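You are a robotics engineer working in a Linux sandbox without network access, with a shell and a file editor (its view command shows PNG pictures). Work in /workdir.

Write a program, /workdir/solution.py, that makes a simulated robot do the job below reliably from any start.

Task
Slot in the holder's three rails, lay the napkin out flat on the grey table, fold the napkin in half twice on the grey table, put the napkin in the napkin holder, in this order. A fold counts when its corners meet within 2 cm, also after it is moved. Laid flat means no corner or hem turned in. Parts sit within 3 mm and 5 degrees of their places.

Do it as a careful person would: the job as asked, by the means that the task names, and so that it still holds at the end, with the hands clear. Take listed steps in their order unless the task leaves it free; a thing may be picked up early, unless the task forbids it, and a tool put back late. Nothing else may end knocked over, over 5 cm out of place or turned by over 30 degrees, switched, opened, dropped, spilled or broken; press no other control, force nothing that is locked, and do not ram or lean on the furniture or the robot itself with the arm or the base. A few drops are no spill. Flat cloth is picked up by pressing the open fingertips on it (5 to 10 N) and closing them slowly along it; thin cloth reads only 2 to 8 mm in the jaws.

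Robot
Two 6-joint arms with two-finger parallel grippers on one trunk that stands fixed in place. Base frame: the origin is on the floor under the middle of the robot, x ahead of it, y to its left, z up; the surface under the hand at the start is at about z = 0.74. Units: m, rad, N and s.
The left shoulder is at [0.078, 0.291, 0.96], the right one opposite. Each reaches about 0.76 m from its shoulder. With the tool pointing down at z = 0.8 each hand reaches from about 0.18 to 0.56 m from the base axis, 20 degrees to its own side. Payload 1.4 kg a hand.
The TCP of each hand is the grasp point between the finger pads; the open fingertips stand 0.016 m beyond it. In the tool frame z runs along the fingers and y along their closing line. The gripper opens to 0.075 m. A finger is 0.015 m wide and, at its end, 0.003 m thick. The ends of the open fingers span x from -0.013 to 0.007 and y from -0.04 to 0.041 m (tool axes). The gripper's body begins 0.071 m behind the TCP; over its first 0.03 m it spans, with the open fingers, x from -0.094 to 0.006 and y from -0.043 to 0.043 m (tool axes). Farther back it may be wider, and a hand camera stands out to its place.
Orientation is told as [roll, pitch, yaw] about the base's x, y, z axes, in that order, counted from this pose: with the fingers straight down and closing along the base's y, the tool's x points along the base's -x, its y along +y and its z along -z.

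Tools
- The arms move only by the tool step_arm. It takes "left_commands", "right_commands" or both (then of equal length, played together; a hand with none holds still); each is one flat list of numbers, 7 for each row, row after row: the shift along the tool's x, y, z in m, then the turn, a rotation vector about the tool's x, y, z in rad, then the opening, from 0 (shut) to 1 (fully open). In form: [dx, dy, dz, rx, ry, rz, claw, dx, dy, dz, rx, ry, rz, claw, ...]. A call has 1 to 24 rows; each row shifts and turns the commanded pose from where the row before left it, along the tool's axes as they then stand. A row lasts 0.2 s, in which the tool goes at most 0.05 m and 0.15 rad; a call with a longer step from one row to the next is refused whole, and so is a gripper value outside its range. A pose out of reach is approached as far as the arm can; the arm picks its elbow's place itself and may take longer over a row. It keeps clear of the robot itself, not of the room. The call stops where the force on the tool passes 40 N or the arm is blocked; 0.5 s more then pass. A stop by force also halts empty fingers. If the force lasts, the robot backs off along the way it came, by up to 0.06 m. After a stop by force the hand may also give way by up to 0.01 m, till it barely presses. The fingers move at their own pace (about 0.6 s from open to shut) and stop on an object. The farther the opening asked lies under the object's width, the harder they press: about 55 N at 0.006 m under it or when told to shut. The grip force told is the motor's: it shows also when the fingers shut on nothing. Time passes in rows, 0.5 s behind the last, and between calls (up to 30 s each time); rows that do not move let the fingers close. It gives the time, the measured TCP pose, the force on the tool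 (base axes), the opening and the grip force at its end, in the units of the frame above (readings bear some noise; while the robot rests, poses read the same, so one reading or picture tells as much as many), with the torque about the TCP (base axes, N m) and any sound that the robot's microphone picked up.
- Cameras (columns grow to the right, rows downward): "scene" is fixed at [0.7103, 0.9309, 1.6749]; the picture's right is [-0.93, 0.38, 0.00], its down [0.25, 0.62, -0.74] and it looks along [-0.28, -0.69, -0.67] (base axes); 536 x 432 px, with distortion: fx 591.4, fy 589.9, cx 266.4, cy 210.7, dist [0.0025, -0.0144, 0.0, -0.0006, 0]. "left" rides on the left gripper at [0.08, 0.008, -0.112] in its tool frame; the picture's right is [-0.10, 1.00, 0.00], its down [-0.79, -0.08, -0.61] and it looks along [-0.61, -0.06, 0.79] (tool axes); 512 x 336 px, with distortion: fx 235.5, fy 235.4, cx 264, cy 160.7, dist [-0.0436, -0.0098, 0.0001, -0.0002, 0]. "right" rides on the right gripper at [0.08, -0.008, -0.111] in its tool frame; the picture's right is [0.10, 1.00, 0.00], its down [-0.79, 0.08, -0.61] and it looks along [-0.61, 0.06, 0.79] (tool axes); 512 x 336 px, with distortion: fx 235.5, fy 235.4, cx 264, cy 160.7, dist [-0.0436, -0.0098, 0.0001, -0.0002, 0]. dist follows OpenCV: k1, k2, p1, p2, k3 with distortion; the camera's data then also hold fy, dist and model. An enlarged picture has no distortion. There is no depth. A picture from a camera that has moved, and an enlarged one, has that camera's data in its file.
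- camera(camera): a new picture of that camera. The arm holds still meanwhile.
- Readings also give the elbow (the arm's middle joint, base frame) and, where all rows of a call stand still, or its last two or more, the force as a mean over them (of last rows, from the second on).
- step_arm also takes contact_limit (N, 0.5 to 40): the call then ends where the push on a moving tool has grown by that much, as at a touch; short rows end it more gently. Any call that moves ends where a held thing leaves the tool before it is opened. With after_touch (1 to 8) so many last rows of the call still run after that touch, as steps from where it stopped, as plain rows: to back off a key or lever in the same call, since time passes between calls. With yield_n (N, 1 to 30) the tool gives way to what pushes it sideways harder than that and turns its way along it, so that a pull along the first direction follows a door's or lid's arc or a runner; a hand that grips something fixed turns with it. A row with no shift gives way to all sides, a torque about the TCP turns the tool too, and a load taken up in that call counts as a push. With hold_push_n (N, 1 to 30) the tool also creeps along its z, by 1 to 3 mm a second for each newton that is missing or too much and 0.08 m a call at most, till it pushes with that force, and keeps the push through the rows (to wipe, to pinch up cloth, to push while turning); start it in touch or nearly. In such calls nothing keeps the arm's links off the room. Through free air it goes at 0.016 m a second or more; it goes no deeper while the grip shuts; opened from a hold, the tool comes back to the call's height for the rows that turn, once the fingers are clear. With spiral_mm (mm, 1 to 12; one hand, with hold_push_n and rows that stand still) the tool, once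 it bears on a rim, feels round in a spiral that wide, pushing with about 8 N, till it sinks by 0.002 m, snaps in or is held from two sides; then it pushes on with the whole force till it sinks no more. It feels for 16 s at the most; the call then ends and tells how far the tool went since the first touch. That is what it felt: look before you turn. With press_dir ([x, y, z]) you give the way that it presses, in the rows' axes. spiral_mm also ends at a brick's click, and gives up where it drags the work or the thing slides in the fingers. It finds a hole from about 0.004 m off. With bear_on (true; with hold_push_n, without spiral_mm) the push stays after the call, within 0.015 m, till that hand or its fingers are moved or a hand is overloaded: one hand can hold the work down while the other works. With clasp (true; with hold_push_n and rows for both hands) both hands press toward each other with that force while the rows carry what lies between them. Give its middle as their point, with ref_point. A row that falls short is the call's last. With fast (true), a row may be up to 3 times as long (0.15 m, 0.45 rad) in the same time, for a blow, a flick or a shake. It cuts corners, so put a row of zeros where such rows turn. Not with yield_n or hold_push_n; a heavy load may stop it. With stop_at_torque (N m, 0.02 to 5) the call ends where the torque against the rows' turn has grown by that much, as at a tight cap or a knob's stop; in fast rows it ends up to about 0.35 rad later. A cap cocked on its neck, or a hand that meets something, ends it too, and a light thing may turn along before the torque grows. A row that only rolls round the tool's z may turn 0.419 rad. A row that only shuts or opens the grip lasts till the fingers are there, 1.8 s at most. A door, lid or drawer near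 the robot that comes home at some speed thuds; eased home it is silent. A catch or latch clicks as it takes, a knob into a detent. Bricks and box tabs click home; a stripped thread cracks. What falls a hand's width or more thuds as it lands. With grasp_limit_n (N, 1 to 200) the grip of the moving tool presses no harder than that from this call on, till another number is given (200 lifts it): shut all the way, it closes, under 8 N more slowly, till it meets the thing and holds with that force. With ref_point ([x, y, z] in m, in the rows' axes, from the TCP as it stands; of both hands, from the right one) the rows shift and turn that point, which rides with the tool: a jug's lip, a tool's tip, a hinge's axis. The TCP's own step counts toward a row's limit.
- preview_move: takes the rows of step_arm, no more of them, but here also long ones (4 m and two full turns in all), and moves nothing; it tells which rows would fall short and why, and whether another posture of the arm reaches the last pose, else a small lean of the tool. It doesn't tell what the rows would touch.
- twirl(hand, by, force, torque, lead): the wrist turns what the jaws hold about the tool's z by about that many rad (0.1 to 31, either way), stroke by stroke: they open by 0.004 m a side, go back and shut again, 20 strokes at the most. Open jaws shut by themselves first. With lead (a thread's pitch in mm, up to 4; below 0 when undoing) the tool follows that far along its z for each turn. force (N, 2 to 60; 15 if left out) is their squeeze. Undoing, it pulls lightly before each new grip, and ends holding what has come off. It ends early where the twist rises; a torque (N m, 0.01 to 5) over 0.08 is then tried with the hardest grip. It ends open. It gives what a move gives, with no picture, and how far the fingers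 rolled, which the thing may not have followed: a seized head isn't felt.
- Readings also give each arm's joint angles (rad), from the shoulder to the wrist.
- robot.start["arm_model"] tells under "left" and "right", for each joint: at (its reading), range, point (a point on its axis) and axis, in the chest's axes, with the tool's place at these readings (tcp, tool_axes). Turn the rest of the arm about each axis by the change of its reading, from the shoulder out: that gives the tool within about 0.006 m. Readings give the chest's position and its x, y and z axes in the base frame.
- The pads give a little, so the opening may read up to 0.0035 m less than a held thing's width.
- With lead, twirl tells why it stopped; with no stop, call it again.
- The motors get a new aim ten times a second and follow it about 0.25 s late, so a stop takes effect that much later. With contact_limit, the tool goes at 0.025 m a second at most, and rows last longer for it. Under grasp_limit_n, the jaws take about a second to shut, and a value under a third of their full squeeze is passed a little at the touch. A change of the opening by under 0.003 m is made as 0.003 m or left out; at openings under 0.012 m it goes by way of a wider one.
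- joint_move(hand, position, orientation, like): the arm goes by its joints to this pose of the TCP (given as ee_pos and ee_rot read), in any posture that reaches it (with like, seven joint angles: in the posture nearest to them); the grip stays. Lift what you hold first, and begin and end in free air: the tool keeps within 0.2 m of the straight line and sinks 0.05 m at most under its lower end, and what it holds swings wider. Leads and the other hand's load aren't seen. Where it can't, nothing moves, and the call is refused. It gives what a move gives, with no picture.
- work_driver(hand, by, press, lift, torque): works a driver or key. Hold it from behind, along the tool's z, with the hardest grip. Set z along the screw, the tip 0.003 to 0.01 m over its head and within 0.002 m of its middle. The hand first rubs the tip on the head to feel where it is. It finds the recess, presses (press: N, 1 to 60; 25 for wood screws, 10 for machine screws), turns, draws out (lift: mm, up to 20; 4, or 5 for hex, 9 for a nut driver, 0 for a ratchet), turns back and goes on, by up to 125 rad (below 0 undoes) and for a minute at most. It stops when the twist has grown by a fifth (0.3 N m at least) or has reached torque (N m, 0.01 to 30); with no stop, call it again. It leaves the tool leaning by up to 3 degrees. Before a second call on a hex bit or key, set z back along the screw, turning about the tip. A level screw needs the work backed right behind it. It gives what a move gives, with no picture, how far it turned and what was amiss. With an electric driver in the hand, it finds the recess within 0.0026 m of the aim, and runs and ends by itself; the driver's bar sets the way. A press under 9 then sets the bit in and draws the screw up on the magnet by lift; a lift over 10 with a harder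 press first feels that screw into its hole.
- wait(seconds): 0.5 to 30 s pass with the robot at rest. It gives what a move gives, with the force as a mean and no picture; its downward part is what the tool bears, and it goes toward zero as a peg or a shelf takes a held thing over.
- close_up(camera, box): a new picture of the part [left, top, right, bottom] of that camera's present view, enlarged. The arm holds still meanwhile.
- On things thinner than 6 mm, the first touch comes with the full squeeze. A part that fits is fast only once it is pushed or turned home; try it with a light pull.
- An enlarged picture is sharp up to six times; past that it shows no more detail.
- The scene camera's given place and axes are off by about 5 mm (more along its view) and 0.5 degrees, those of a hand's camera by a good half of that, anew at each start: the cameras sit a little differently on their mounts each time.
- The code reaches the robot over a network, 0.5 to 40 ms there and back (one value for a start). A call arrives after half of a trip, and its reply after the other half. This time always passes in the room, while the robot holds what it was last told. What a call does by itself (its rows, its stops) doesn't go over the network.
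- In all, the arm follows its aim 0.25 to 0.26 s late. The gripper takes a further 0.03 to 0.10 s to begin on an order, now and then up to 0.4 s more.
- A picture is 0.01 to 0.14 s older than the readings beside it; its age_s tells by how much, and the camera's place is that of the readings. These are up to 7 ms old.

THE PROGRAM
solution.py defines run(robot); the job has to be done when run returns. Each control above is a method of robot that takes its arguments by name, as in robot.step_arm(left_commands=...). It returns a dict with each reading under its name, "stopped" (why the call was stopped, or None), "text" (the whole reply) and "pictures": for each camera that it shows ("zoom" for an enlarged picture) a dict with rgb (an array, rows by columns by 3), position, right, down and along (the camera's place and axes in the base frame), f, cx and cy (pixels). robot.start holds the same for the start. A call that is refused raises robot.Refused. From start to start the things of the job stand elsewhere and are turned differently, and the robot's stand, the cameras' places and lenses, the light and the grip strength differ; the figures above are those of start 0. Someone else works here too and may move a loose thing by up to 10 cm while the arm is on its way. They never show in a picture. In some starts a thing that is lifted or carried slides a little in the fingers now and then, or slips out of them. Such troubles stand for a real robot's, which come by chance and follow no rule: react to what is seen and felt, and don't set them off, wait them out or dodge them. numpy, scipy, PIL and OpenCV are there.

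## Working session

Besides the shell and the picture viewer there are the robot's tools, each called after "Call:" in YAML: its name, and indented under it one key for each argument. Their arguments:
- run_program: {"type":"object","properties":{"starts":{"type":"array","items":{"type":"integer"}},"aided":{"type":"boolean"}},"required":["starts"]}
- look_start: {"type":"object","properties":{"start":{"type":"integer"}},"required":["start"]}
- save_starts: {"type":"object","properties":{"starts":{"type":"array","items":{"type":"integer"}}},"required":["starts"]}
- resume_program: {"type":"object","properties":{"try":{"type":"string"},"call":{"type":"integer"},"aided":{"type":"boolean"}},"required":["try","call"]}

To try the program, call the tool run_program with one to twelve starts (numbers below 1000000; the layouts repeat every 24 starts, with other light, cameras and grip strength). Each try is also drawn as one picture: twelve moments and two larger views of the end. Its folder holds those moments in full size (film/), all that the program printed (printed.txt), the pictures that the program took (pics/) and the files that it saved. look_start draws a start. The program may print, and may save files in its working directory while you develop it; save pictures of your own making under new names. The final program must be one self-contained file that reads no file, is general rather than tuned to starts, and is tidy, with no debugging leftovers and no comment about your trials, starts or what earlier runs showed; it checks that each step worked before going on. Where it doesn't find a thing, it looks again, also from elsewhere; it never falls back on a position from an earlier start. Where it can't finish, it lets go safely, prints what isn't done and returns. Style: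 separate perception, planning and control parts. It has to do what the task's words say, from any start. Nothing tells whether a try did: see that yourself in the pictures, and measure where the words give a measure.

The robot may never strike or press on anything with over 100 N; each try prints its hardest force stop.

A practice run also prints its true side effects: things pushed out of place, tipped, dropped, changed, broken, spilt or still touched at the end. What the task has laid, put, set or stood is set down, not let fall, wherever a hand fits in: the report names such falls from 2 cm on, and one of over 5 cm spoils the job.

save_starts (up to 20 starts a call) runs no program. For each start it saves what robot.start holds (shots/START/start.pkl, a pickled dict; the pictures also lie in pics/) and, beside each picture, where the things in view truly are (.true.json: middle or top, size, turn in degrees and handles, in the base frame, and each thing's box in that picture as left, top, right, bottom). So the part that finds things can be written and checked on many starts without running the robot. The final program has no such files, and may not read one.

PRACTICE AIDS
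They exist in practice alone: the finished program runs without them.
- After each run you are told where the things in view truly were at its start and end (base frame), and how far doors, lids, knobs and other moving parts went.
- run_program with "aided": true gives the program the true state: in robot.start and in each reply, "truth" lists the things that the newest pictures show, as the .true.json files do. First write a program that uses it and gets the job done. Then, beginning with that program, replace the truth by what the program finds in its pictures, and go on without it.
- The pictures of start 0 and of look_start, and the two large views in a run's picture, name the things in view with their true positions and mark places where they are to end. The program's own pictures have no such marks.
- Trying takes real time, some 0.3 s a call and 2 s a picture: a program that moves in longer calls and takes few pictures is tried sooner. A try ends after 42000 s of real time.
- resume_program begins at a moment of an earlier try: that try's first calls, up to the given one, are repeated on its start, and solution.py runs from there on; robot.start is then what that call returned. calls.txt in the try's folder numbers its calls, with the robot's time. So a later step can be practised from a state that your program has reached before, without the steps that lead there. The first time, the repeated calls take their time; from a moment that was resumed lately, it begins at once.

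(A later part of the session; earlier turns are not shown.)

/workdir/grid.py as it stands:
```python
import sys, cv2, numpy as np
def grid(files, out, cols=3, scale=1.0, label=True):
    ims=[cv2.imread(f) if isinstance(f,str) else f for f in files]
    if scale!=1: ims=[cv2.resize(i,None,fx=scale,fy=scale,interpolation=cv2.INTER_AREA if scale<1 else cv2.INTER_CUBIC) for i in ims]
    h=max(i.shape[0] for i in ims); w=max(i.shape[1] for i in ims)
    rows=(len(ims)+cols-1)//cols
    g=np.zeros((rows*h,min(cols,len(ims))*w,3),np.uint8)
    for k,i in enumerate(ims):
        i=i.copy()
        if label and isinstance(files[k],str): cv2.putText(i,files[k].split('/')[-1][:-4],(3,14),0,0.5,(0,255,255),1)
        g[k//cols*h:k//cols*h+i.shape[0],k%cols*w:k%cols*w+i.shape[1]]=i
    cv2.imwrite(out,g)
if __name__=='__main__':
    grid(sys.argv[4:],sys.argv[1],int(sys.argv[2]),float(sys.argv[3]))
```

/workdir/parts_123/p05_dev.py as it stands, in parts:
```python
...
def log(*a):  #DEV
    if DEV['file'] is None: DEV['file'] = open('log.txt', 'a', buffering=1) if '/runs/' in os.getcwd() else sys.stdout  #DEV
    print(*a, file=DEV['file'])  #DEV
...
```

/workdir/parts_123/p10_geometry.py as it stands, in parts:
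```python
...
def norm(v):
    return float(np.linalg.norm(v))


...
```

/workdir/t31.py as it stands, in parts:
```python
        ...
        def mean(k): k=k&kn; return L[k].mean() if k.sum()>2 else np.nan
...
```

```bash
cd /workdir && python uv.py '123_*' '[9,13,16,26,27,48,25]' >/dev/null; cat parts/p44*
```

```text
# =============================================================================
# Planning: where to take the napkin
# =============================================================================

class Grip:
    """A pinch of cloth next to a tip of its outline. It raises a pleat along the hem that runs most nearly toward `toward`.

    Wide jaws take all layers, narrow ones often just the uppermost."""

    WIDE, NARROW, CREST = 0.068, 0.046, 0.046

    def __init__(self, arm, corner, toward, opening):
        self.arm, self.corner, self.toward, self.opening = arm, corner, toward, opening
        self.pose, self.cost = None, np.inf

    @property
    def point(self):
        return self.pose @ FINGERTIP

    @property
    def at_corner(self):
        return self.corner.flaw < 2.6

    @property
    def hem(self):
        return max(self.corner.hems, key=lambda hem: hem @ self.toward) if self.at_corner else self.toward

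    @property
    def yaw(self):
        """The hand's yaw at which the hem runs across, toward the other hand."""
        return tool_yaw(self.pose) + wrap(-self.arm.side * np.pi / 2 - heading(self.hem))

    @property
    def yaw_ahead(self):
        """The hand's yaw, within the wrist's reach, at which the hem runs most nearly away from the robot."""
        return np.clip(0.6 + wrap(tool_yaw(self.pose) - heading(self.hem) - 0.6), -0.7, 1.9)

    def plan(self, cloth, holder, lean=0.0):
        """Finds how the hand can stand at the tip, and where. Tells whether it can."""
        point = at_height(self.corner.point + 0.06 * self.corner.inward - 0.028 * self.hem, TABLE_Z)
        self.pose, self.cost = pinch_pose(self.arm, point, heading(self.hem), 1.6, holder, lean)
        if self.cost > 0.6:
            pose, cost = pinch_pose(self.arm, point, heading(-self.hem), 0.55, holder, -lean)
            if cost + 0.3 < self.cost:
                self.pose, self.cost = pose, cost + 0.3
        return self.pose is not None and self.place(cloth, holder)

    def place(self, cloth, holder, margin=0.006):
        """Shifts the pinch to the place nearest to the tip that has both fingers on the cloth. Tells whether there is one."""
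        tip, closing = self.corner.point, self.pose.R[:, 1]
        inset = self.CREST - margin if self.at_corner else self.opening / 2 + 0.003
        pads = np.array([side * inset * closing + s * unit(np.cross(closing, UP)) for side in (-1, 1) for s in (-0.006, 0.006)])
        shifts = Chart((-0.07, -0.07), (0.07, 0.07), 0.002).points(0.0).reshape(-1, 3)
        depth = ndimage.distance_transform_edt(cloth) * TABLE_CHART.cell
        index = TABLE_CHART.index((tip + shifts)[:, None] + pads)
        fits = ndimage.map_coordinates(depth, np.moveaxis(index, -1, 0), order=1).min(axis=1) > margin
        fits &= np.abs(holder.inverse() @ ((tip + shifts)[:, None] + pads))[..., :2].max(axis=-1).min(axis=1) > BASE_HALF + 0.012
        fits &= ((tip + shifts)[:, None] + pads)[..., 0].min(axis=1) > holder.p[0] - TABLE_BEFORE + 0.005
        return fits.any() and self.stand_at(tip + shifts[fits][np.linalg.norm(shifts[fits], axis=1).argmin()], holder)

    def stand_at(self, point, holder):
        pose = tip_pose(at_height(point, TABLE_Z), self.pose.R)
        if not can_pinch(self.arm, pose, holder):
            pose = pinch_pose(self.arm, pose @ FINGERTIP, tool_yaw(pose), 0.27, holder)[0]
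        self.pose = self.pose if pose is None else pose
        return pose is not None


class EndGrip(Grip):
    """A pinch across the end of a napkin that lies in a line, whether that end is flat or rolled."""

    at_corner = False

    def place(self, cloth, holder, margin=0.038):
        points = TABLE_CHART.point(np.argwhere(cloth), TABLE_Z)
        points = points[np.linalg.norm(points - self.corner.point, axis=1) < 0.08]
        tip = min(points, key=self.toward.dot, default=self.corner.point)
        ring = points[np.abs(np.linalg.norm(points - tip, axis=1) - margin) < 0.003]
        return len(ring) > 0 and self.stand_at(ring.mean(axis=0), holder)


def backed_off(pose, back=0.09):
    return pose.shifted(-back * pose.R[:, 2])


def hovering(pose):
    return pose.shifted(0.08 * UP)


def grip_choices(napkin):
    """The corner-like tips, and the outermost points all round."""
    choices = [corner for corner in napkin.corners if corner.flaw < 3.5]
    for angle in np.arange(0, 2 * np.pi, np.pi / 8):
        tip = napkin.points[(napkin.points @ direction(angle)).argmax()]
        if all(norm(tip - other.point) > 0.03 for other in choices):
            inward = unit(napkin.points[np.linalg.norm(napkin.points - tip, axis=1) < 0.04].mean(axis=0) - tip)
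            choices.append(Corner(tip, inward, (rot(0.7 * UP) @ inward, rot(-0.7 * UP) @ inward), 4.5))
    return choices


def hem_side(napkin, one, two):
    """The direction, square to the line between two tips, in which less cloth lies beyond it, and how far that reaches."""
    normal = unit(np.cross(two.point - one.point, UP))
    return min(((sign * normal, ((napkin.points - one.point) @ (sign * normal)).max()) for sign in (1, -1)), key=lambda side: side[1])


def tip_cost(corner, shun):
    """Small for a tip that looks like one of the napkin's own corners. shun lists places, each with a cost of its own."""
    return 2.25 * np.log(np.clip(corner.flaw, 0.8, 4.5)) + sum(cost for place, cost in shun if norm(corner.point - place) < 0.06)


def likely_hems(napkin, shun):
    """Pairs of tips, the left one first, each with a cost that is small if they may well be the corners of one hem."""
    pairs, share = [], napkin.area / NAPKIN_SIDE ** 2
    for one, two in itertools.combinations(sorted(grip_choices(napkin), key=lambda corner: -corner.point[1]), 2):
        spare = norm(two.point - one.point) - NAPKIN_SIDE
        if spare > -0.18:
            cost = share * (47 * hem_side(napkin, one, two)[1] + 36 * max(0.0, -spare)) + 66 * np.clip(spare - 0.01, 0.0, 0.1)
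            pairs.append((cost + tip_cost(one, shun) + tip_cost(two, shun) + 3 * share * unit(two.point - one.point)[1], one, two))
    return sorted(pairs, key=lambda pair: pair[0])


def choose_grips(napkin, hems, arms, holder):
    """The cost of the likeliest of these hems that the hands reach, and a grip for each hand on it, or no grips."""
    best = (np.inf, [])
    for cost, one, two in hems[:12]:
        line, outer = unit(two.point - one.point), hem_side(napkin, one, two)[0]
        if cost > best[0] or line[1] > -0.1:
            continue
        grips = [Grip(arm, corner, unit(arm.side * line + 0.35 * outer * (corner.flaw < 2.6)), Grip.WIDE) for arm, corner in zip(arms, (one, two))]
        for lean in (0.0, 0.3, 0.6):
            if not all(grip.plan(napkin.mask, holder, lean) for grip in grips):
                break
            if clearance({grip.arm: grip.pose for grip in grips}) > 0.035:
                best = min(best, (cost + sum(2 * max(0.0, grip.cost - 0.4) for grip in grips), grips), key=lambda pair: pair[0])
                break
    return best


def bring_within_reach(napkin, one, two, holder):
    """The motion of the napkin on the table that sets these two tips abreast before the hands, beside the holder."""
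    turn = Pose().turned(np.clip(wrap(np.pi / 2 - heading(one.point - two.point)), -0.8, 0.8) * UP, napkin.centre)
    tips, points = turn @ np.array([one.point, two.point]), turn @ napkin.points
    ahead = max(np.clip(tips[:, 0].mean(), 0.32, 0.47) - tips[:, 0].mean(), holder.p[0] - TABLE_BEFORE - 0.03 - points[:, 0].min())
    aside = min(-0.06 - tips[:, 1].mean(), holder.p[1] - BASE_HALF - 0.03 - points[:, 1].max())
    return turn.shifted([ahead, aside, 0.0])


def stroke(arm, spot, motion, yaws, holder):
    """The arm's poses that take a spot on the table along with a motion, from the first of these yaws that it can. Or None."""
    frames = [Pose(spot).toward(motion @ Pose(spot), part) for part in (0.0, 0.33, 0.67, 1.0)]
    for yaw in yaws:
        poses = [pinch_pose(arm, frame.p, yaw + frame.yaw, 0.0, holder, np.interp(frame.p[0], (0.29, 0.39), (-0.4, 0.0)))[0]
                 for frame in frames]
        if None not in poses:
            return poses
    return None


def plan_slide(arms, spots, motion, holder):
    """One arm's stroke that takes one of these spots along with a motion. None if no arm can."""
    for spot in spots:
        middle = (2 * spot + motion @ spot) / 3
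        for arm in sorted(arms, key=lambda arm: norm(spot + motion @ spot - 2 * arm.chain.base)):
            yaws = heading(outward(arm, middle)) - motion.yaw / 2 + np.array([0.0, 0.5, -0.5, 1.0, -1.0, 1.5, -1.5])
            poses = stroke(arm, spot, motion, yaws, holder)
            if poses:
                return {arm: poses}
    return None


def plan_turn(arms, frames, holder):
    """Strokes of both hands that take the spread napkin from each of these frames to the next. None if the arms can't."""
    strokes = []
    for begin, end in zip(frames, frames[1:]):
        motion = end @ begin.inverse()
        for across in np.pi / 2 - motion.yaw / 2 + np.array([0.0, 0.3, -0.3, 0.6, 0.9]):
            both = {arm: stroke(arm, begin.p + 0.115 * arm.side * direction(across), motion,
                                -motion.yaw / 2 - arm.side * np.array([0.3, 0.6, 0.0, 0.9]), holder) for arm in arms}
            if all(both.values()) and min(clearance(dict(zip(both, poses))) for poses in zip(*both.values())) > 0.03:
                strokes.append(both)
                break
        else:
            return None
    return strokes


class Comb:
    """Strokes of both hands that push a spread napkin's near hem over the table's edge, and pull it back by the far one.

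    ends has, for each hand, the near and the far end of the cloth in its lane."""

    INSET = 0.045

    def __init__(self, arms, napkin, holder):
        self.holder, self.edge = holder, holder.p[0] - TABLE_BEFORE
        x, y, _ = napkin.points.T
        self.ends = {}
        for arm in arms:
            lane = napkin.centre[1] + np.clip(np.ptp(y[np.abs(x - napkin.centre[0]) < 0.004]) / 2 - 0.065, 0.075, 0.095) * arm.side
            tracks = [x[np.abs(y - lane - finger) < 0.004] for finger in (-0.03, 0.03)]
            if min(map(len, tracks)) > 0:
                ends = max(map(min, tracks)), min(map(max, tracks))
                self.ends[arm] = np.array([[end, lane, TABLE_Z] for end in ends])
        self.nears, self.fars = np.array([ends[:, 0] for ends in self.ends.values()]).reshape(-1, 2).T
        self.spread = len(self.ends) == 2 and (self.fars - self.nears).min() > 0.19

    def both(self, spots, motion):
        strokes = {arm: stroke(arm, spot, motion, -arm.side * np.array([0.0, 0.3, 0.6]), self.holder) for arm, spot in spots.items()}
        return strokes if all(strokes.values()) else None

    def push_and_pull(self, middle):
        """Both strokes, or None if the arms can't make them. The first comes back till most of the cloth lies on the table."""
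        tuck = NAPKIN_SIDE - (self.fars - self.nears).min()
        way = min(self.nears.max() + np.clip(tuck + 0.035, 0.085, 0.125), self.fars.min() - 0.125) - self.edge
        pushed = min(way, self.fars.min() - self.edge - 0.185)
        spots = {arm: np.array([max(self.edge + 0.018, 0.2) + way, *ends[0, 1:]]) for arm, ends in self.ends.items()}
        out, back = (self.both(spots, Pose([-length, 0.0, 0.0])) for length in (way, pushed))
        pull = self.pull(middle, pushed, (way - pushed) / 3)
        log('COMB', (self.nears * 1000).round(), (self.fars * 1000).round(), f'edge {self.edge:.3f} way {way:.3f} {pushed:.3f}', bool(out), bool(pull))  #DEV
        return [{arm: out[arm] + back[arm][-1:] for arm in out}, pull] if out and back and pull else None

    def pull(self, middle, pushed=0.0, deeper=0.0):
        """The stroke that squares the far hem, and draws the napkin as near to this middle as the arms can. Or None."""
        inset = self.INSET + deeper
        spots = {arm: ends[1] - [pushed + inset, 0.0, 0.0] for arm, ends in self.ends.items()}
        left, right = spots.values()
        line = flat_pose((left + right) / 2, np.clip(heading(left - right) - np.pi / 2, -0.2, 0.2))
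        for short in (-0.02, 0.0, 0.02, 0.04):
            strokes = self.both(spots, Pose(middle + [NAPKIN_SIDE / 2 - inset - short, 0.0, 0.0]) @ line.inverse())
            if strokes:
                log('PULL', short, round(line.yaw, 2))  #DEV
                return strokes
        return None


def choose_edge(napkin, arm, holder, shun):
    """Grips on a hem a hand's width from the likeliest corner that the arm reaches, and then on that corner. None if there is none."""
    for corner in sorted(grip_choices(napkin), key=lambda corner: tip_cost(corner, shun)):
        grips = [Grip(arm, corner, outward(arm, corner.point), Grip.NARROW)]
        for (hem, inward), way in itertools.product(itertools.permutations(corner.hems), (0.1, 0.07)):
            beside = napkin.points[np.abs((napkin.points - corner.point) @ hem - way) < 0.003]
            edge = min(beside, key=inward.dot, default=corner.point)
            if norm(edge - corner.point - way * hem) < 0.02:
                grips.append(Grip(arm, Corner(edge, inward, (hem, -hem), 4.5), -hem, Grip.NARROW))
        reached = [grip for grip in grips if grip.plan(napkin.mask, holder)]
        if grips[0] in reached:
            edges = sorted(reached[1:], key=lambda grip: grip.cost + 0.4 * abs(grip.yaw_ahead) - 15 * norm(grip.corner.point - corner.point))
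            return edges[:1] + grips[:1]
    return None


def choose_end(napkin, arm, other, holder):
    """A grip on this arm's end of a napkin that the other one holds, in a list that is empty if there is none."""
    tip = napkin.points[(napkin.points @ direction(1.75 * arm.side)).argmax()]
    toward = unit(at_height(other.tip - tip, 0.0))
    return clear_of(EndGrip(arm, Corner(tip, toward, (toward, toward), 4.5), toward, Grip.NARROW), other, napkin, holder)


def clear_of(grip, other, napkin, holder):
    """The grip in a list, which is empty if it can't be made clear of the other arm."""
    for lean in (0.0, 0.3, 0.6):
        if grip.plan(napkin.mask, holder, lean) and clearance({grip.arm: grip.pose, other: other.goal}) > 0.03:
            return [grip]
    return []


def leaning_off(arm, holder):
    """The pose in which a hand that holds a corner at the table leaves most room for the other one."""
    poses = [carry_pose(at_height(arm.tip, TABLE_Z + 0.025), -arm.side * yaw, lean) for lean in (0.8, 0.6, 0.4, 0.0) for yaw in (1.2, 1.4, 1.6)]
    return next((pose for pose in poses if can_pinch(arm, pose, holder)), arm.goal)


def choose_apex(napkin, arm, other, holder):
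    """A grip on the far end of the hem that runs from the other arm's corner, in a list that is empty if there is none."""
    held = at_height(other.tip, TABLE_Z)

    def cost(corner):
        beyond = (napkin.points - held) @ unit(np.cross(UP, corner.point - held)) * other.side
        return tip_cost(corner, []) + 60 * beyond[napkin.points[:, 0] > held[0] + 0.08].max() + 10 * abs(norm(corner.point - held) - 0.3)

    for corner in sorted((tip for tip in grip_choices(napkin) if tip.point[0] > held[0] + 0.1 and 0.16 < norm(tip.point - held) < 0.37), key=cost):
        grips = clear_of(Grip(arm, corner, unit(at_height(held - corner.point, 0.0)), Grip.NARROW), other, napkin, holder)
        if grips:
            return grips
    return []


def dangling(arm, tip, yaw):
    """A pose with the fingertips at this high point that leans no more than the arm needs."""
    poses = [tip_pose(tip, tool_axes(yaw, lean * outward(arm, tip))) for lean in np.arange(0.0, 1.9, 0.1)]
    return next((more for pose, more in zip(poses, poses[1:]) if can_hold(arm, pose)), poses[-1])
```

View /workdir/view/a.png

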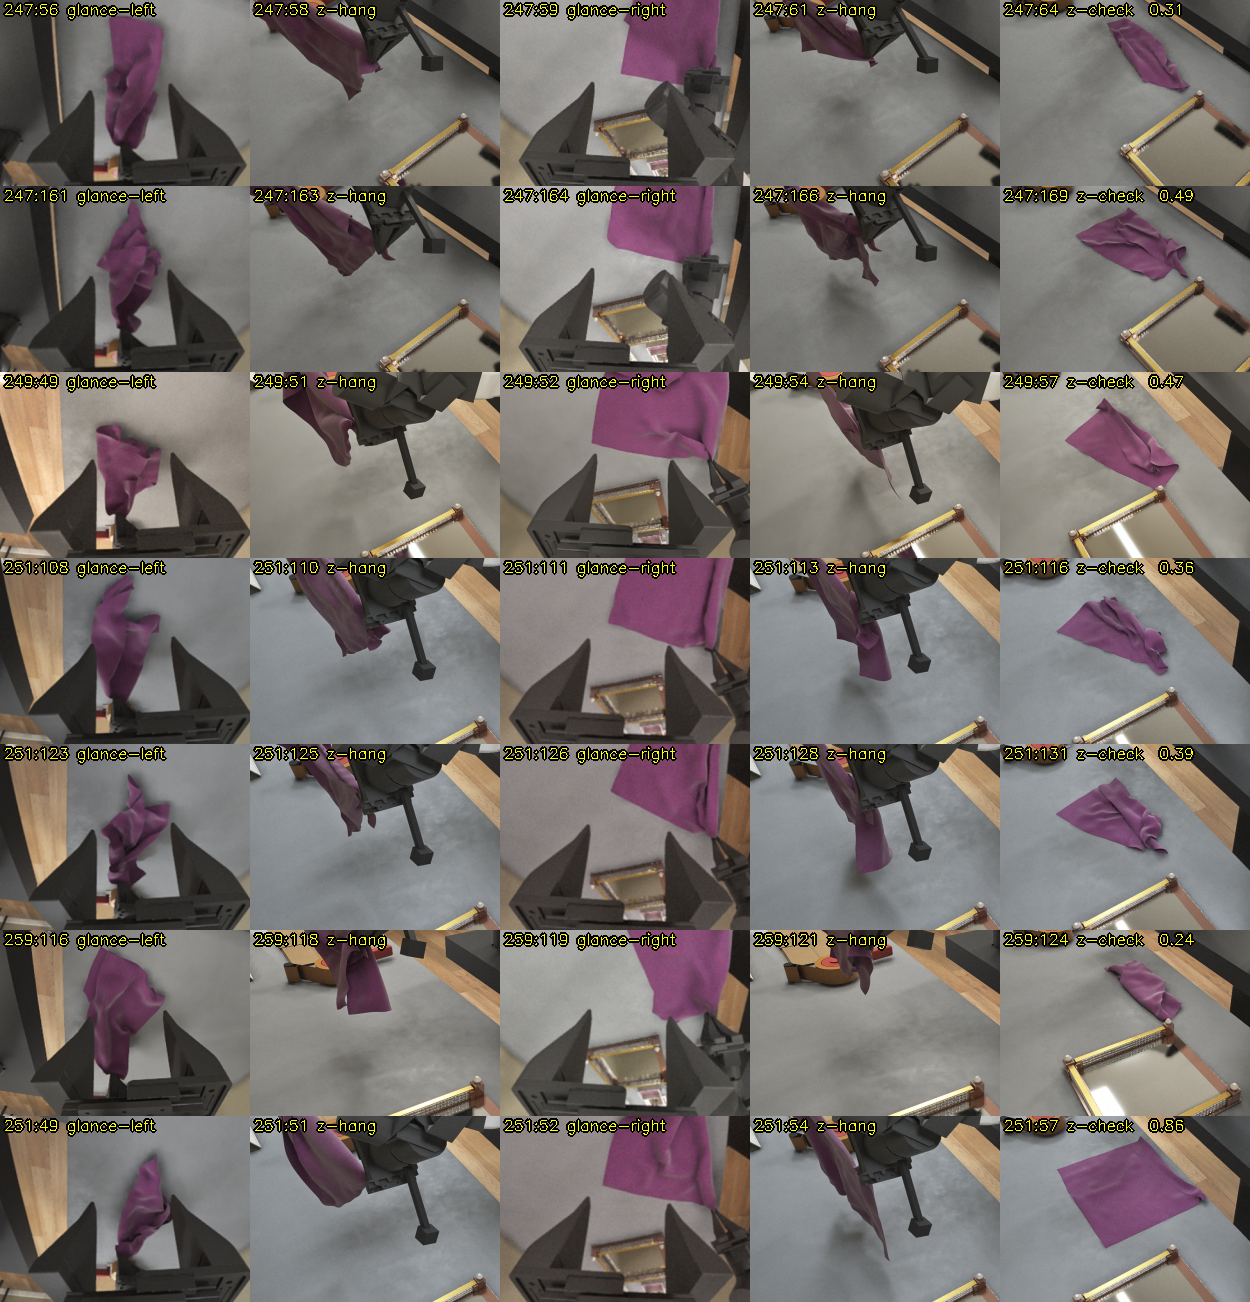

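```bash
cd /workdir && cat > ul.py <<'E'
from lib import *
import re,ast
def g(l): return np.array(ast.literal_eval(re.search(r'(\[\[.*\]\])',l)[1]))
rows=[]
for run in sum([sorted(glob.glob('runs/'+x)) for x in sys.argv[1].split(',')],[]):
    hang=ly=None
    for l in open(run+'/log.txt'):
        if l.startswith('NAPKIN z-hang'): hang=g(l)
        if l.startswith('HANG span'): span=l.split(None,2)[2].strip()
        if ' trail' in l: n=l.split()[1]
        if l.startswith('LYING'): ly=float(l.split()[1])
        if l.startswith('NAPKIN check') and ly is not None and hang is not None:
            c=g(l); o=np.argsort(hang[:,2]); rows.append((ly,f"{run[5:8]}:{run[-3:]}:{n} {ly:.3f} span {span} z {hang[o,2]-740} y {hang[o,1]} -> {l.split()[3]} x {c[o,0]}")); ly=None
for ly,r in sorted(rows):
    if eval(sys.argv[2]): print(r)
E
python ul.py '122_*,123_*' 'ly<.016'
```

```text
Traceback (most recent call last):
  File "/workdir/ul.py", line 11, in <module>
    if l.startswith('LYING'): ly=float(l.split()[1])
                                 ~~~~~^^^^^^^^^^^^^^
ValueError: could not convert string to float: '[([0.376,'
```

```bash
cd /workdir && sed -i "s/if l.startswith('LYING'):/if l.startswith('LYING 0'):/" ul.py && python ul.py '122_*,123_*' 'ly<.016' | sed 's/  */ /g'
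```

```text
122:216:68 0.000 span 0.149 yaws [-1.57 1.58] z [195 242 284 305] y [ -76 -53 -60 -237] -> 0.3 x [331 389 474 385]
122:216:89 0.000 span 0.289 yaws [-1.57 1.53] z [106 174 246 336] y [-273 -15 -244 63] -> 0.37 x [473 401 362 388]
122:217:50 0.000 span 0.172 yaws [-1.57 1.57] z [205 242 248 313] y [-119 -23 -33 -244] -> 0.21 x [411 386 490 439]
122:217:66 0.000 span 0.317 yaws [-1.57 1.44] z [117 195 291 298] y [-103 -127 -358 35] -> 0.32 x [492 415 393 363]
122:217:92 0.000 span 0.295 yaws [-1.57 2.09] z [163 206 227 326] y [-209 -29 -94 -317] -> 0.28 x [417 368 373 436]
122:220:50 0.000 span 0.316 yaws [-1.69 1.37] z [104 242 277 318] y [-109 -256 -308 55] -> 0.37 x [487 376 349 451]
122:232:50 0.000 span 0.298 yaws [-1.55 -1.57] z [115 158 212 308] y [-255 63 6 -290] -> 0.37 x [425 382 338 346]
122:234:182 0.000 span 0.179 yaws [-1.57 1.57] z [113 218 299 307] y [-262 -244 -241 -33] -> 0.22 x [487 380 366 450]
122:234:50 0.000 span 0.310 yaws [-1.55 -1.57] z [ 94 191 312 318] y [-220 88 24 -300] -> 0.29 x [486 374 360 384]
122:238:50 0.000 span 0.296 yaws [-1.61 -1.56] z [111 302 317 327] y [-125 31 -284 -278] -> 0.29 x [423 318 322 363]
123:247:63 0.000 span 0.273 yaws [-1.57 1.44] z [186 233 303 310] y [-311 -173 -274 32] -> 0.32 x [319 368 333 345]
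123:247:87 0.000 span 0.281 yaws [-1.57 1.44] z [104 272 275 308] y [-331 -262 -254 43] -> 0.35 x [397 344 325 326]
123:250:99 0.000 span 0.273 yaws [-1.57 1.18] z [115 286 315 337] y [-246 -17 -323 -107] -> 0.28 x [365 373 344 344]
123:253:167 0.000 span 0.180 yaws [-1.57 1.31] z [103 190 260 343] y [-219 -82 -261 -151] -> 0.22 x [439 342 350 286]
123:257:103 0.000 span 0.260 yaws [-1.57 1.57] z [160 270 295 299] y [ -80 -23 -319 65] -> 0.31 x [373 366 333 342]
123:257:76 0.000 span 0.291 yaws [-1.53 1.57] z [ 87 170 299 321] y [ -29 -348 36 -242] -> 0.37 x [404 396 326 356]
123:259:123 0.000 span 0.301 yaws [-1.57 1.57] z [204 208 239 290] y [-249 -43 -79 -295] -> 0.26 x [349 336 318 377]
123:259:146 0.000 span 0.300 yaws [-1.57 1.57] z [265 282 306 318] y [ 14 -218 -307 30] -> 0.26 x [340 359 363 343]
123:259:170 0.000 span 0.170 yaws [-1.57 1.44] z [ 99 264 302 315] y [-147 -19 -11 -219] -> 0.28 x [447 364 375 340]
123:259:184 0.000 span 0.183 yaws [-1.57 1.57] z [113 288 309 338] y [-237 -213 -201 -56] -> 0.24 x [396 349 343 322]
123:253:202 0.001 span 0.191 yaws [-1.57 1.31] z [ 59 163 298 314] y [-205 -77 -253 -94] -> 0.23 x [475 375 344 341]
122:217:107 0.002 span 0.189 yaws [-1.57 1.6 ] z [129 288 305 313] y [-218 -219 -95 -138] -> 0.22 x [455 436 441 390]
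122:238:65 0.002 span 0.261 yaws [-1.57 1.65] z [ 70 297 314 316] y [-280 -267 -222 46] -> 0.32 x [473 398 338 337]
122:217:120 0.003 span 0.205 yaws [-1.57 1.57] z [120 166 221 286] y [ -38 -243 -167 -27] -> 0.28 x [516 444 434 361]
122:228:60 0.003 span 0.209 yaws [-1.57 1.76] z [ 69 296 300 325] y [-232 -217 23 -227] -> 0.27 x [536 429 412 407]
123:253:188 0.004 span 0.235 yaws [-1.55 1.55] z [ 73 144 304 307] y [-207 21 -51 -303] -> 0.38 x [492 303 367 366]
123:259:210 0.004 span 0.218 yaws [-1.57 1.57] z [ 65 191 299 318] y [-249 -20 -12 -259] -> 0.35 x [427 368 311 342]
123:247:168 0.006 span 0.255 yaws [-1.57 1.31] z [ 68 163 299 323] y [-279 -18 -264 51] -> 0.47 x [459 381 364 320]
123:251:115 0.006 span 0.269 yaws [-1.57 1.3 ] z [ 70 151 279 316] y [-226 -17 47 -264] -> 0.38 x [567 452 415 423]
123:253:154 0.006 span 0.292 yaws [-1.57 1.35] z [ 84 235 282 297] y [-235 -230 -332 -19] -> 0.36 x [469 338 380 319]
123:247:181 0.007 span 0.258 yaws [-1.57 1.31] z [ 75 163 303 322] y [-264 2 -245 41] -> 0.43 x [451 371 346 324]
123:249:56 0.007 span 0.308 yaws [-1.57 1.45] z [ 74 187 312 335] y [-219 86 -287 5] -> 0.47 x [554 419 424 395]
123:251:130 0.007 span 0.278 yaws [-1.57 1.53] z [ 64 157 302 307] y [-229 16 51 -258] -> 0.4 x [564 459 385 409]
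122:230:51 0.008 span 0.224 yaws [-1.57 1.44] z [ 67 71 304 326] y [ 14 -238 -2 -260] -> 0.65 x [460 451 204 186]
123:255:63 0.008 span 0.219 yaws [-1.57 1.31] z [ 30 174 269 326] y [-247 -54 -338 -81] -> 0.39 x [540 378 354 406]
122:232:229 0.009 span 0.253 yaws [-1.57 1.56] z [ 56 104 293 296] y [-215 2 6 -255] -> 0.57 x [481 433 225 275]
122:236:57 0.009 span 0.250 yaws [-1.57 -1.57] z [ 89 112 298 342] y [ -1 -250 1 -258] -> 0.68 x [536 496 301 285]
123:259:197 0.009 span 0.180 yaws [-1.57 1.18] z [ 54 181 305 309] y [-231 -148 -239 -3] -> 0.39 x [463 318 222 228]
122:217:133 0.010 span 0.279 yaws [-1.57 1.44] z [ 64 155 271 316] y [-234 16 -3 -297] -> 0.63 x [537 408 375 279]
122:224:59 0.011 span 0.179 yaws [-1.55 1.44] z [ 58 64 296 316] y [ -95 -244 -85 -332] -> 0.52 x [494 460 188 255]
123:253:233 0.011 span 0.211 yaws [-1.22 1.57] z [ 61 83 316 320] y [ -1 -268 -59 -287] -> 0.6 x [430 457 236 270]
123:255:277 0.011 span 0.201 yaws [-1.57 1.33] z [ 47 87 287 313] y [-262 -159 -295 -84] -> 0.53 x [507 500 296 302]
123:247:194 0.012 span 0.298 yaws [-1.57 1.44] z [ 68 140 302 332] y [-297 -33 -273 36] -> 0.6 x [431 350 221 214]
123:251:143 0.012 span 0.262 yaws [-1.57 1.27] z [ 68 107 301 304] y [-273 -11 -255 34] -> 0.74 x [527 486 317 260]
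122:220:86 0.013 span 0.207 yaws [-1.57 1.38] z [ 63 90 293 295] y [-228 -127 -87 -237] -> 0.41 x [516 481 302 284]
122:222:50 0.013 span 0.300 yaws [-1.54 -1.57] z [ 59 125 299 302] y [-122 -416 -62 -389] -> 0.79 x [496 433 206 225]
122:224:94 0.013 span 0.281 yaws [-1.52 1.57] z [ 52 111 302 318] y [ -55 -368 -16 -349] -> 0.66 x [455 407 226 245]
123:241:82 0.014 span 0.274 yaws [-1.2 1.58] z [ 79 87 310 312] y [-289 18 21 -259] -> 0.69 x [509 481 293 301]
123:245:56 0.014 span 0.239 yaws [-1.57 1.18] z [ 59 160 296 309] y [-223 -16 28 -260] -> 0.6 x [536 435 283 283]
122:222:120 0.015 span 0.288 yaws [-1.53 1.47] z [ 70 91 308 314] y [-357 -41 -379 -89] -> 0.74 x [465 444 268 258]
123:255:77 0.015 span 0.271 yaws [-1.57 1.43] z [ 38 97 275 301] y [-272 -65 -325 -4] -> 0.7 x [504 480 306 304]
```

```bash
cd /workdir && python f4.py '122_*,123_*' | cut -c1-200; cat parts/p45*
```

```text
        N           F          L2-L1      L3-L1       L4-L1    | L3-L4 at.12 at.065 | L1 from grip; aim err; L1 land
217 (  21, -15) (  14,  -2) (  11,   2) (  -8,  -1) (  12,  12) | ( -20, -14) | ( -19,  40) ( -12,  -6) (   9,   1) m24
220 (   0,   0) (   1,   5) (  -1,   0) (   6,   0) (  -3,  -7) | (   9,   8) | (  -7,  47) (  12,  10) (  11,   4) m5
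222 (  -2,  15) (  -3,   5) (  -4,   4) (   6,   7) (  -6,   0) | (  13,   8) | ( -21,  32) (   3,  12) (   5,  -4) m14
222 (  -3,   8) ( -11,  -8) ( -12,  -1) (  30,  -6) (  -3,   5) | (  33,  -7) | ( -18,  38) (  24,   1) (   4,  -3) m45
224 (  -3,  -3) (   1,  -4) (  -2,   2) (  -4,  -6) (   4,   2) | (  -8,  -6) | ( -19,  43) ( -17,   1) (   0,   1) m6
228 (  22, -21) (   8,  -9) (  10,  -7) (   2,  -1) (  10,   6) | (  -8,  -7) | ( -28,  52) ( -21,   4) (  -4,  11) m11
230 (   6,   6) (   2,  -3) (   7,   3) (   8,   2) (   0,   2) | (   8,   1) | ( -10,  42) (  13,   0) (  15,  -6) m5
232 (   0,   0) (   2,  -3) (  -2,  -1) (  -6,  -7) (   8,   3) | ( -17,  -9) | ( -16,  47) ( -12,  -1) (   4,   3) m9
232 (  22,   1) (   1,  -3) (  23,   3) ( -25, -58) ( -37, -79) | (  11,  25) | ( -15,  54) ( -39, -49) (  -3,   9) m26
234 (   1,   0) (   5,  -3) (   1,   1) (  -2,  -2) (   7,   1) | ( -10,  -4) | ( -12,  49) (  -5,  -1) (   6,   3) m5
236 (  -4,  -2) (   1,   5) (   0,   2) (   4,   9) (  12,  12) | (  -8,  -3) | (  -8,  54) (  -6,  12) (   9,   6) m10
236 (  -9,  -5) (  -5,   5) (  -8,  -1) ( -11,   0) (  -3,   4) | (  -8,  -8) | ( -12,  51) (  -6,  11) (  11,   8) m17
238 (  -4, -36) (  -8,  -8) (  45,-101) ( -39,-109) ( -10,   0) | ( -24, -98) | ( -25,  51) ( -58,-104) ( -20,   2) m9
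238 (  -8, -31) (  -2,  -9) (  -8, -37) ( -18, -15) ( -14,  -3) | (  -5, -13) | ( -30,  43) ( -36,  -7) ( -16,   5) m11
241 (   3,  -5) (   8,   5) (   7,  -2) ( -12, -11) (  11,   6) | ( -24, -16) | ( -20,  41) (  -8,  -7) (   6,  -4) m28
241 (  -1,   1) (  -2,   1) (  -5,   0) (  10,   9) (   1,   6) | (  10,   1) | ( -16,  41) (  13,   3) (   8,  -7) m11
243 (   9,  -3) (   6,   1) (   5,  -2) (   1, -10) (  21,  -3) | ( -20,  -6) | ( -11,  57) (  -1,   2) (  -6,   1) m5
245 (   5,   7) (   4,   2) (  13,   4) (  -4,   3) (  -1, -28) | (  -4,  28) | ( -17,  42) ( -13,   0) (  -4,  -8) m16
247 (  -6, -13) ( -10,  34) (  71, -83) ( -12, -93) (  13, -79) | ( -25, -12) | (  -6,  54) ( -15, -87) (   2,   4) m5
247 (  14,  -3) (  12,  -9) (  19,   3) (   3,   0) (  33,  13) | ( -29, -10) | ( -20,  46) ( -11,  -5) (  -3,   0) m35
249 (   7,   2) (   2,  -2) (   4,  -1) (   3,  11) (  -2,   6) | (   4,   8) | ( -22,  44) (  -5,  15) (   1,   3) m13
251 (   1,  -2) (   3,  -4) (  -4,  -2) (  -2,  -4) (  16,   3) | ( -17,  -7) | ( -28,  46) ( -19,   5) (  -8,   5) m5
251 (   6,  -2) (  18,   4) (  -1,  -4) (   3,   3) (  29,  -9) | ( -26,  12) | ( -24,  58) ( -10,   3) (  -4,  10) m5
253 (  -8,   2) (  -3,  -4) ( -13,  -1) (  19, -92) (  25, -79) | (  -8, -14) | ( -10,  50) (  15, -89) (   7,   4) m15
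255 (   4,  -1) (   2,   1) (   6,   2) (  10,   6) (   4,   4) | (   5,   5) | ( -14,  44) (   8,   9) (   3,  -2) m5
257 (  16,  -2) (  15, -28) (  25,   2) ( -10, -13) (  27,  12) | ( -32, -20) | ( -22,  46) ( -18, -15) (   2,   1) m45
257 (   4,  -4) (   7,   0) (   6,   0) (   6,   2) (  18,   5) | ( -13,  -3) | ( -28,  50) (  -8,   1) ( -12,   8) m9
259 (   6,  -4) (   5,  -2) (   2,  -4) (   1,  -7) (   8,  -7) | (  -8,  -1) | ( -13,  58) (  -4,   4) (  -1,  10) m5
263 (  -4,  -5) (   0,  -3) (  -2,  -6) (   0,  -1) (   9,   2) | (  -9,  -3) | (  -8,  50) (   2,  -1) (  17,   4) m5
263 (   2,  -4) (   5,  -5) (  -1,  -4) (  11,  -2) (  20,  -1) | (  -9,   1) | (  -9,  52) (   6,   2) (   6,   3) m5


# =============================================================================
# Planning: the folds
# =============================================================================

HALF_SIDE = NAPKIN_SIDE / 2
AHEAD, LEFT = direction(0.0), direction(np.pi / 2)


def half_place(holder):
    """Where the halved napkin is to lie for both hands to reach its near end: x runs along it, y from its crease to its hems."""
    corner = [0.39, min(holder.p[1] - np.interp(holder.p[0], (0.45, 0.49), (0.205, 0.17)), 0.02), TABLE_Z]
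    return flat_pose(corner, -0.55) @ Pose([HALF_SIDE, -HALF_SIDE / 2, 0.0])


class CreasePoses:
    """The poses of hands that hold the first crease, on its way from the pinched line to its place.

    The frames' x point at the hems. BITE is how far the cloth reaches up between the fingers."""

    BITE = 0.02

    def __init__(self, left, right, place):
        self.end = place @ flat_pose([0.0, -HALF_SIDE / 2, 0.0], np.pi / 2)
        self.line = flat_pose(at_height((left.tip + right.tip) / 2, TABLE_Z + 0.012), heading(left.tip - right.tip) - np.pi / 2)
        self.holds = {arm: self.line.inverse() @ tip_pose(at_height(arm.tip, (arm.goal @ FINGERTIP)[2]), arm.pose.R) for arm in (left, right)}

    def station(self, arm, back, height, tilt=0.5):
        """The hand so far before the end and so high, its fingers pointing at the hems by as near to tilt as they can."""
        poses = [self.end @ Pose([self.BITE + back, 0.0, height], rot([0.0, -each, 0.0])) @ self.holds[arm]
                 for each in sorted(np.arange(-4, 12) * 0.1, key=lambda other: abs(other - tilt))]
        return next((pose for pose in poses if can_hold(arm, pose)), poses[0])

    def path(self, arm):
        """Up till both halves hang free, and then back and down so that they trail."""
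        free = HALF_SIDE - 0.028
        top = self.station(arm, free + 0.12, free + 0.042)
        return ([arching(self.line @ self.holds[arm], top, part, up) for part, up in ((0.0, 0.35), (0.15, 0.7), (0.4, 1.0), (0.7, 1.0), (1.0, 1.0))],
                [self.station(arm, *where) for where in ((free - 0.03, free - 0.015), (0.012, 0.025), (-0.003, 0.012))])


def scoop_pose(lower_tip, way, roll, opening, lean=1.04):
    """A hand that points this way with one finger over the other, as flat as the table lets it.

    At no roll the camera is on its left, and roll takes it down."""
    axes = tool_axes(way - np.pi / 2 + roll, lean * direction(way))
    return tip_pose(np.asarray(lower_tip) + (opening / 2 + 0.002) * np.sign(axes[2, 1]) * axes[:, 1], axes)


class HemPoses:
    """The hands' poses for the second fold, in the frame of the halved napkin's near open corner.

    The right hand takes the crease near its end and lifts it. The left one puts a finger under the raised hem,
    runs along it to the corner and takes both layers by their faces."""

    HOLD, GRIP = np.array([0.044, 0.026 - HALF_SIDE, 0.0]), np.array([0.03, -0.042, 0.012])

    @staticmethod
    def holding(tip, raised=0.0, opening=0.0):
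        """The right hand at the crease; raised, from 0 to 1, tips the end of the crease up."""
        return scoop_pose(tip, np.pi / 2 + 0.15, -0.3 * raised, opening, 1.04 + 0.16 * raised)

    @staticmethod
    def tracing(tip, roll=0.0, opening=JAW_TRAVEL):
        """The left hand at the hem; roll keeps it clear of the other hand and of the stand."""
        return scoop_pose(tip, -0.5 - 0.15 * roll, roll, opening)


class HemTurn:
    """The way of the held hem in the second fold: up, away from the robot while the free half trails, and back over that half.

    corners has, for each hand, the frame of the lower corner that its own is to meet, and holds where its fingertip lies from its own.
    A station is x, height, pitch and the part of the way gone to those frames. DOWN lists legs: a speed, stations, and how far
    from their places the corners are then looked for. slope is how much higher the left hand holds the hanging sheet."""

    RISE = ((0.03, 0.1, 0.4, 0.0), (0.0, 0.22, 0.7, 0.4), (-0.11, 0.32, 0.7))
    DOWN = ((0.015, ((0.02, 0.275, 0.7), (0.12, 0.21, 0.6), (0.17, 0.16, 0.5), (0.13, 0.12, 0.4)), 0.08),
            (0.012, ((0.08, 0.065, 0.1),), 0.045))
    LANDED = (0.03, 0.012, 0.0)
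    DEPTH = 0.036

    def __init__(self, frames, holds):
        self.holds, self.slope = holds, 0.015
        frame = next(frame for arm, frame in frames.items() if arm.side < 0)
        sides = {arm: Pose([0.0, (frame.inverse() @ arm.goal @ FINGERTIP)[1] - hold[1], frames[arm].p[2] - frame.p[2]]) for arm, hold in holds.items()}
        self.begins = {arm: frame @ side for arm, side in sides.items()}
        self.planned = {arm: flat_pose(frame.p + [0.02, -0.015, 0.0], -0.3) @ side for arm, side in sides.items()}
        self.corners = dict(self.planned)

    @property
    def frames(self):
        """The frame of the landed hem's open corner, as each arm has it."""
        return {arm: corner @ Pose([self.LANDED[0] - self.DEPTH, HALF_SIDE * (arm.side < 0), 0.004]) for arm, corner in self.corners.items()}

    def restart(self):
        self.begins, self.corners = self.corners, dict(self.planned)

    def shift(self, by):
        """Moves the frames so that the open corner goes by so much in its own: the upper half swings about the end of the fold."""
        frame = next(corner for arm, corner in self.corners.items() if arm.side > 0)
        motion = Pose().turned(-by[1] / HALF_SIDE * UP, frame @ (HALF_SIDE * AHEAD)).shifted(by[0] * frame.R[:, 0])
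        self.corners = {arm: motion @ corner for arm, corner in self.corners.items()}

    @property
    def place(self):
        one, other = self.corners.values()
        middle = one.toward(other, 0.5)
        return middle @ flat_pose([HALF_SIDE / 2, 0.0, TABLE_Z - middle.p[2]], np.pi)

    def aim(self, seen):
        """Moves the frames to where the corners were seen. One that was not seen goes with the other."""
        log('  lower', {a.name: None if s is None else (s[:2] * 1000).round() for a, s in seen.items()})  #DEV
        found = [shift for shift in seen.values() if shift is not None]
        mean = np.mean(found or [np.zeros(3)], axis=0)
        for arm, shift in seen.items():
            self.corners[arm] @= Pose(mean if shift is None else mean + np.clip(shift - mean, -0.015 * AHEAD, 0.015 * AHEAD))

    def pose(self, arm, x, height, pitch, part=1.0, opening=0.0):
        """A hand that holds the hem from its side; pitch points the cloth down."""
        own, other = self.corners[arm], next(corner for each, corner in self.corners.items() if each is not arm)
        depth, y, _ = self.holds[arm]
        height += arm.side * np.interp(height, (0.1, 0.2), (0.0, self.slope / 2))
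        tip = [x + (own.inverse() @ other.p)[0] * abs(y) / HALF_SIDE, y, height] + (depth - self.DEPTH) * rot(2 * pitch * LEFT) @ AHEAD
        hand = (HemPoses.tracing if arm.side > 0 else HemPoses.holding)(tip, 0.0, opening)
        return self.begins[arm].toward(own, part) @ hand.turned(pitch * LEFT, tip)

    def leaving(self, arm, aside, opening):
        return self.pose(arm, 0.03 - aside / 8, 0.012, 0.0, 1.0, opening).shifted(aside * arm.side * self.corners[arm].R[:, 1])
```

```bash
cd /workdir; cat > f7.py <<'E'
from lib import *
import re,ast
def g(l): return np.array(ast.literal_eval(re.search(r'(\[\[.*\]\])',l)[1]),float)
rows=[]
for run in sum([sorted(glob.glob('runs/'+x)) for x in sys.argv[1].split(',')],[]):
    flat=pin=laid=None
    for l in open(run+'/log.txt'):
        if l.startswith('NAPKIN check1'): flat=g(l); pin=None
        if l.startswith('NAPKIN z-pinched'): pin=g(l); laid=None
        if l.startswith('NAPKIN z-laid') and laid is None: laid=g(l)
        if l.startswith('NAPKIN z-before') and pin is not None and flat is not None:
            bef=g(l); c=flat.mean(0); idx={(int(p[0]>c[0]),int(p[1]>c[1])):i for i,p in enumerate(flat)}
            if len(idx)<4: continue
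            nl,fl,nr,fr=idx[0,1],idx[1,1],idx[0,0],idx[1,0]
            def skew(c):
                a=(c[nr]+c[fr]-c[nl]-c[fl])[:2]; a/=np.linalg.norm(a); n=np.array([-a[1],a[0]])
                return [(c[fl]-c[nl])[:2]@a,(c[fr]-c[nr])[:2]@a,(c[fl]-c[nl])[:2]@n,(c[fr]-c[nr])[:2]@n]
            rows.append(skew(flat)[:2]+skew(pin)[:2]+skew(laid)+skew(bef)[:2]); pin=None
            if len(sys.argv)>2: print(run[5:8],run[-3:],np.round(rows[-1]).astype(int))
R=np.array(rows); R=R[(np.abs(R)<40).all(1)]; print(len(R),'flatL flatR pinL pinR laidL laidR yL yR befL befR'); print(np.median(R,0).round(1),R.std(0).round(1)); print(np.corrcoef(R.T).round(2))
X=np.c_[np.ones(len(R)),R[:,:2].mean(1),(R[:,6]-R[:,7])/2]; y=R[:,4:6].mean(1); k=np.linalg.lstsq(X,y,rcond=None)[0]; print(k,y.std(),(y-X@k).std(),X.std(0))
E
python f7.py '11[0-9]_*,12[0-3]_*'
```

```text
93 flatL flatR pinL pinR laidL laidR yL yR befL befR
[ 1.1 -1.1  0.9 -0.1  0.   0.1  1.9  1.9  0.3 -0.6] [ 8.3  7.9  7.8  7.5  9.   8.6  7.8 10.1  9.   8.4]
[[ 1.    0.64  0.91  0.72  0.69  0.53 -0.13 -0.07  0.69  0.55]
 [ 0.64  1.    0.72  0.85  0.63  0.7  -0.06 -0.11  0.63  0.71]
 [ 0.91  0.72  1.    0.83  0.75  0.59 -0.1  -0.1   0.74  0.61]
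 [ 0.72  0.85  0.83  1.    0.63  0.72 -0.04 -0.07  0.62  0.74]
 [ 0.69  0.63  0.75  0.63  1.    0.85  0.1  -0.54  1.    0.85]
 [ 0.53  0.7   0.59  0.72  0.85  1.    0.21 -0.49  0.85  1.  ]
 [-0.13 -0.06 -0.1  -0.04  0.1   0.21  1.    0.11  0.1   0.21]
 [-0.07 -0.11 -0.1  -0.07 -0.54 -0.49  0.11  1.   -0.54 -0.47]
 [ 0.69  0.63  0.74  0.62  1.    0.85  0.1  -0.54  1.    0.85]
 [ 0.55  0.71  0.61  0.74  0.85  1.    0.21 -0.47  0.85  1.  ]]
[0.1457 0.8318 0.7574] 8.479955179613466 3.5349752631655416 [0.     7.3467 6.0541]
```

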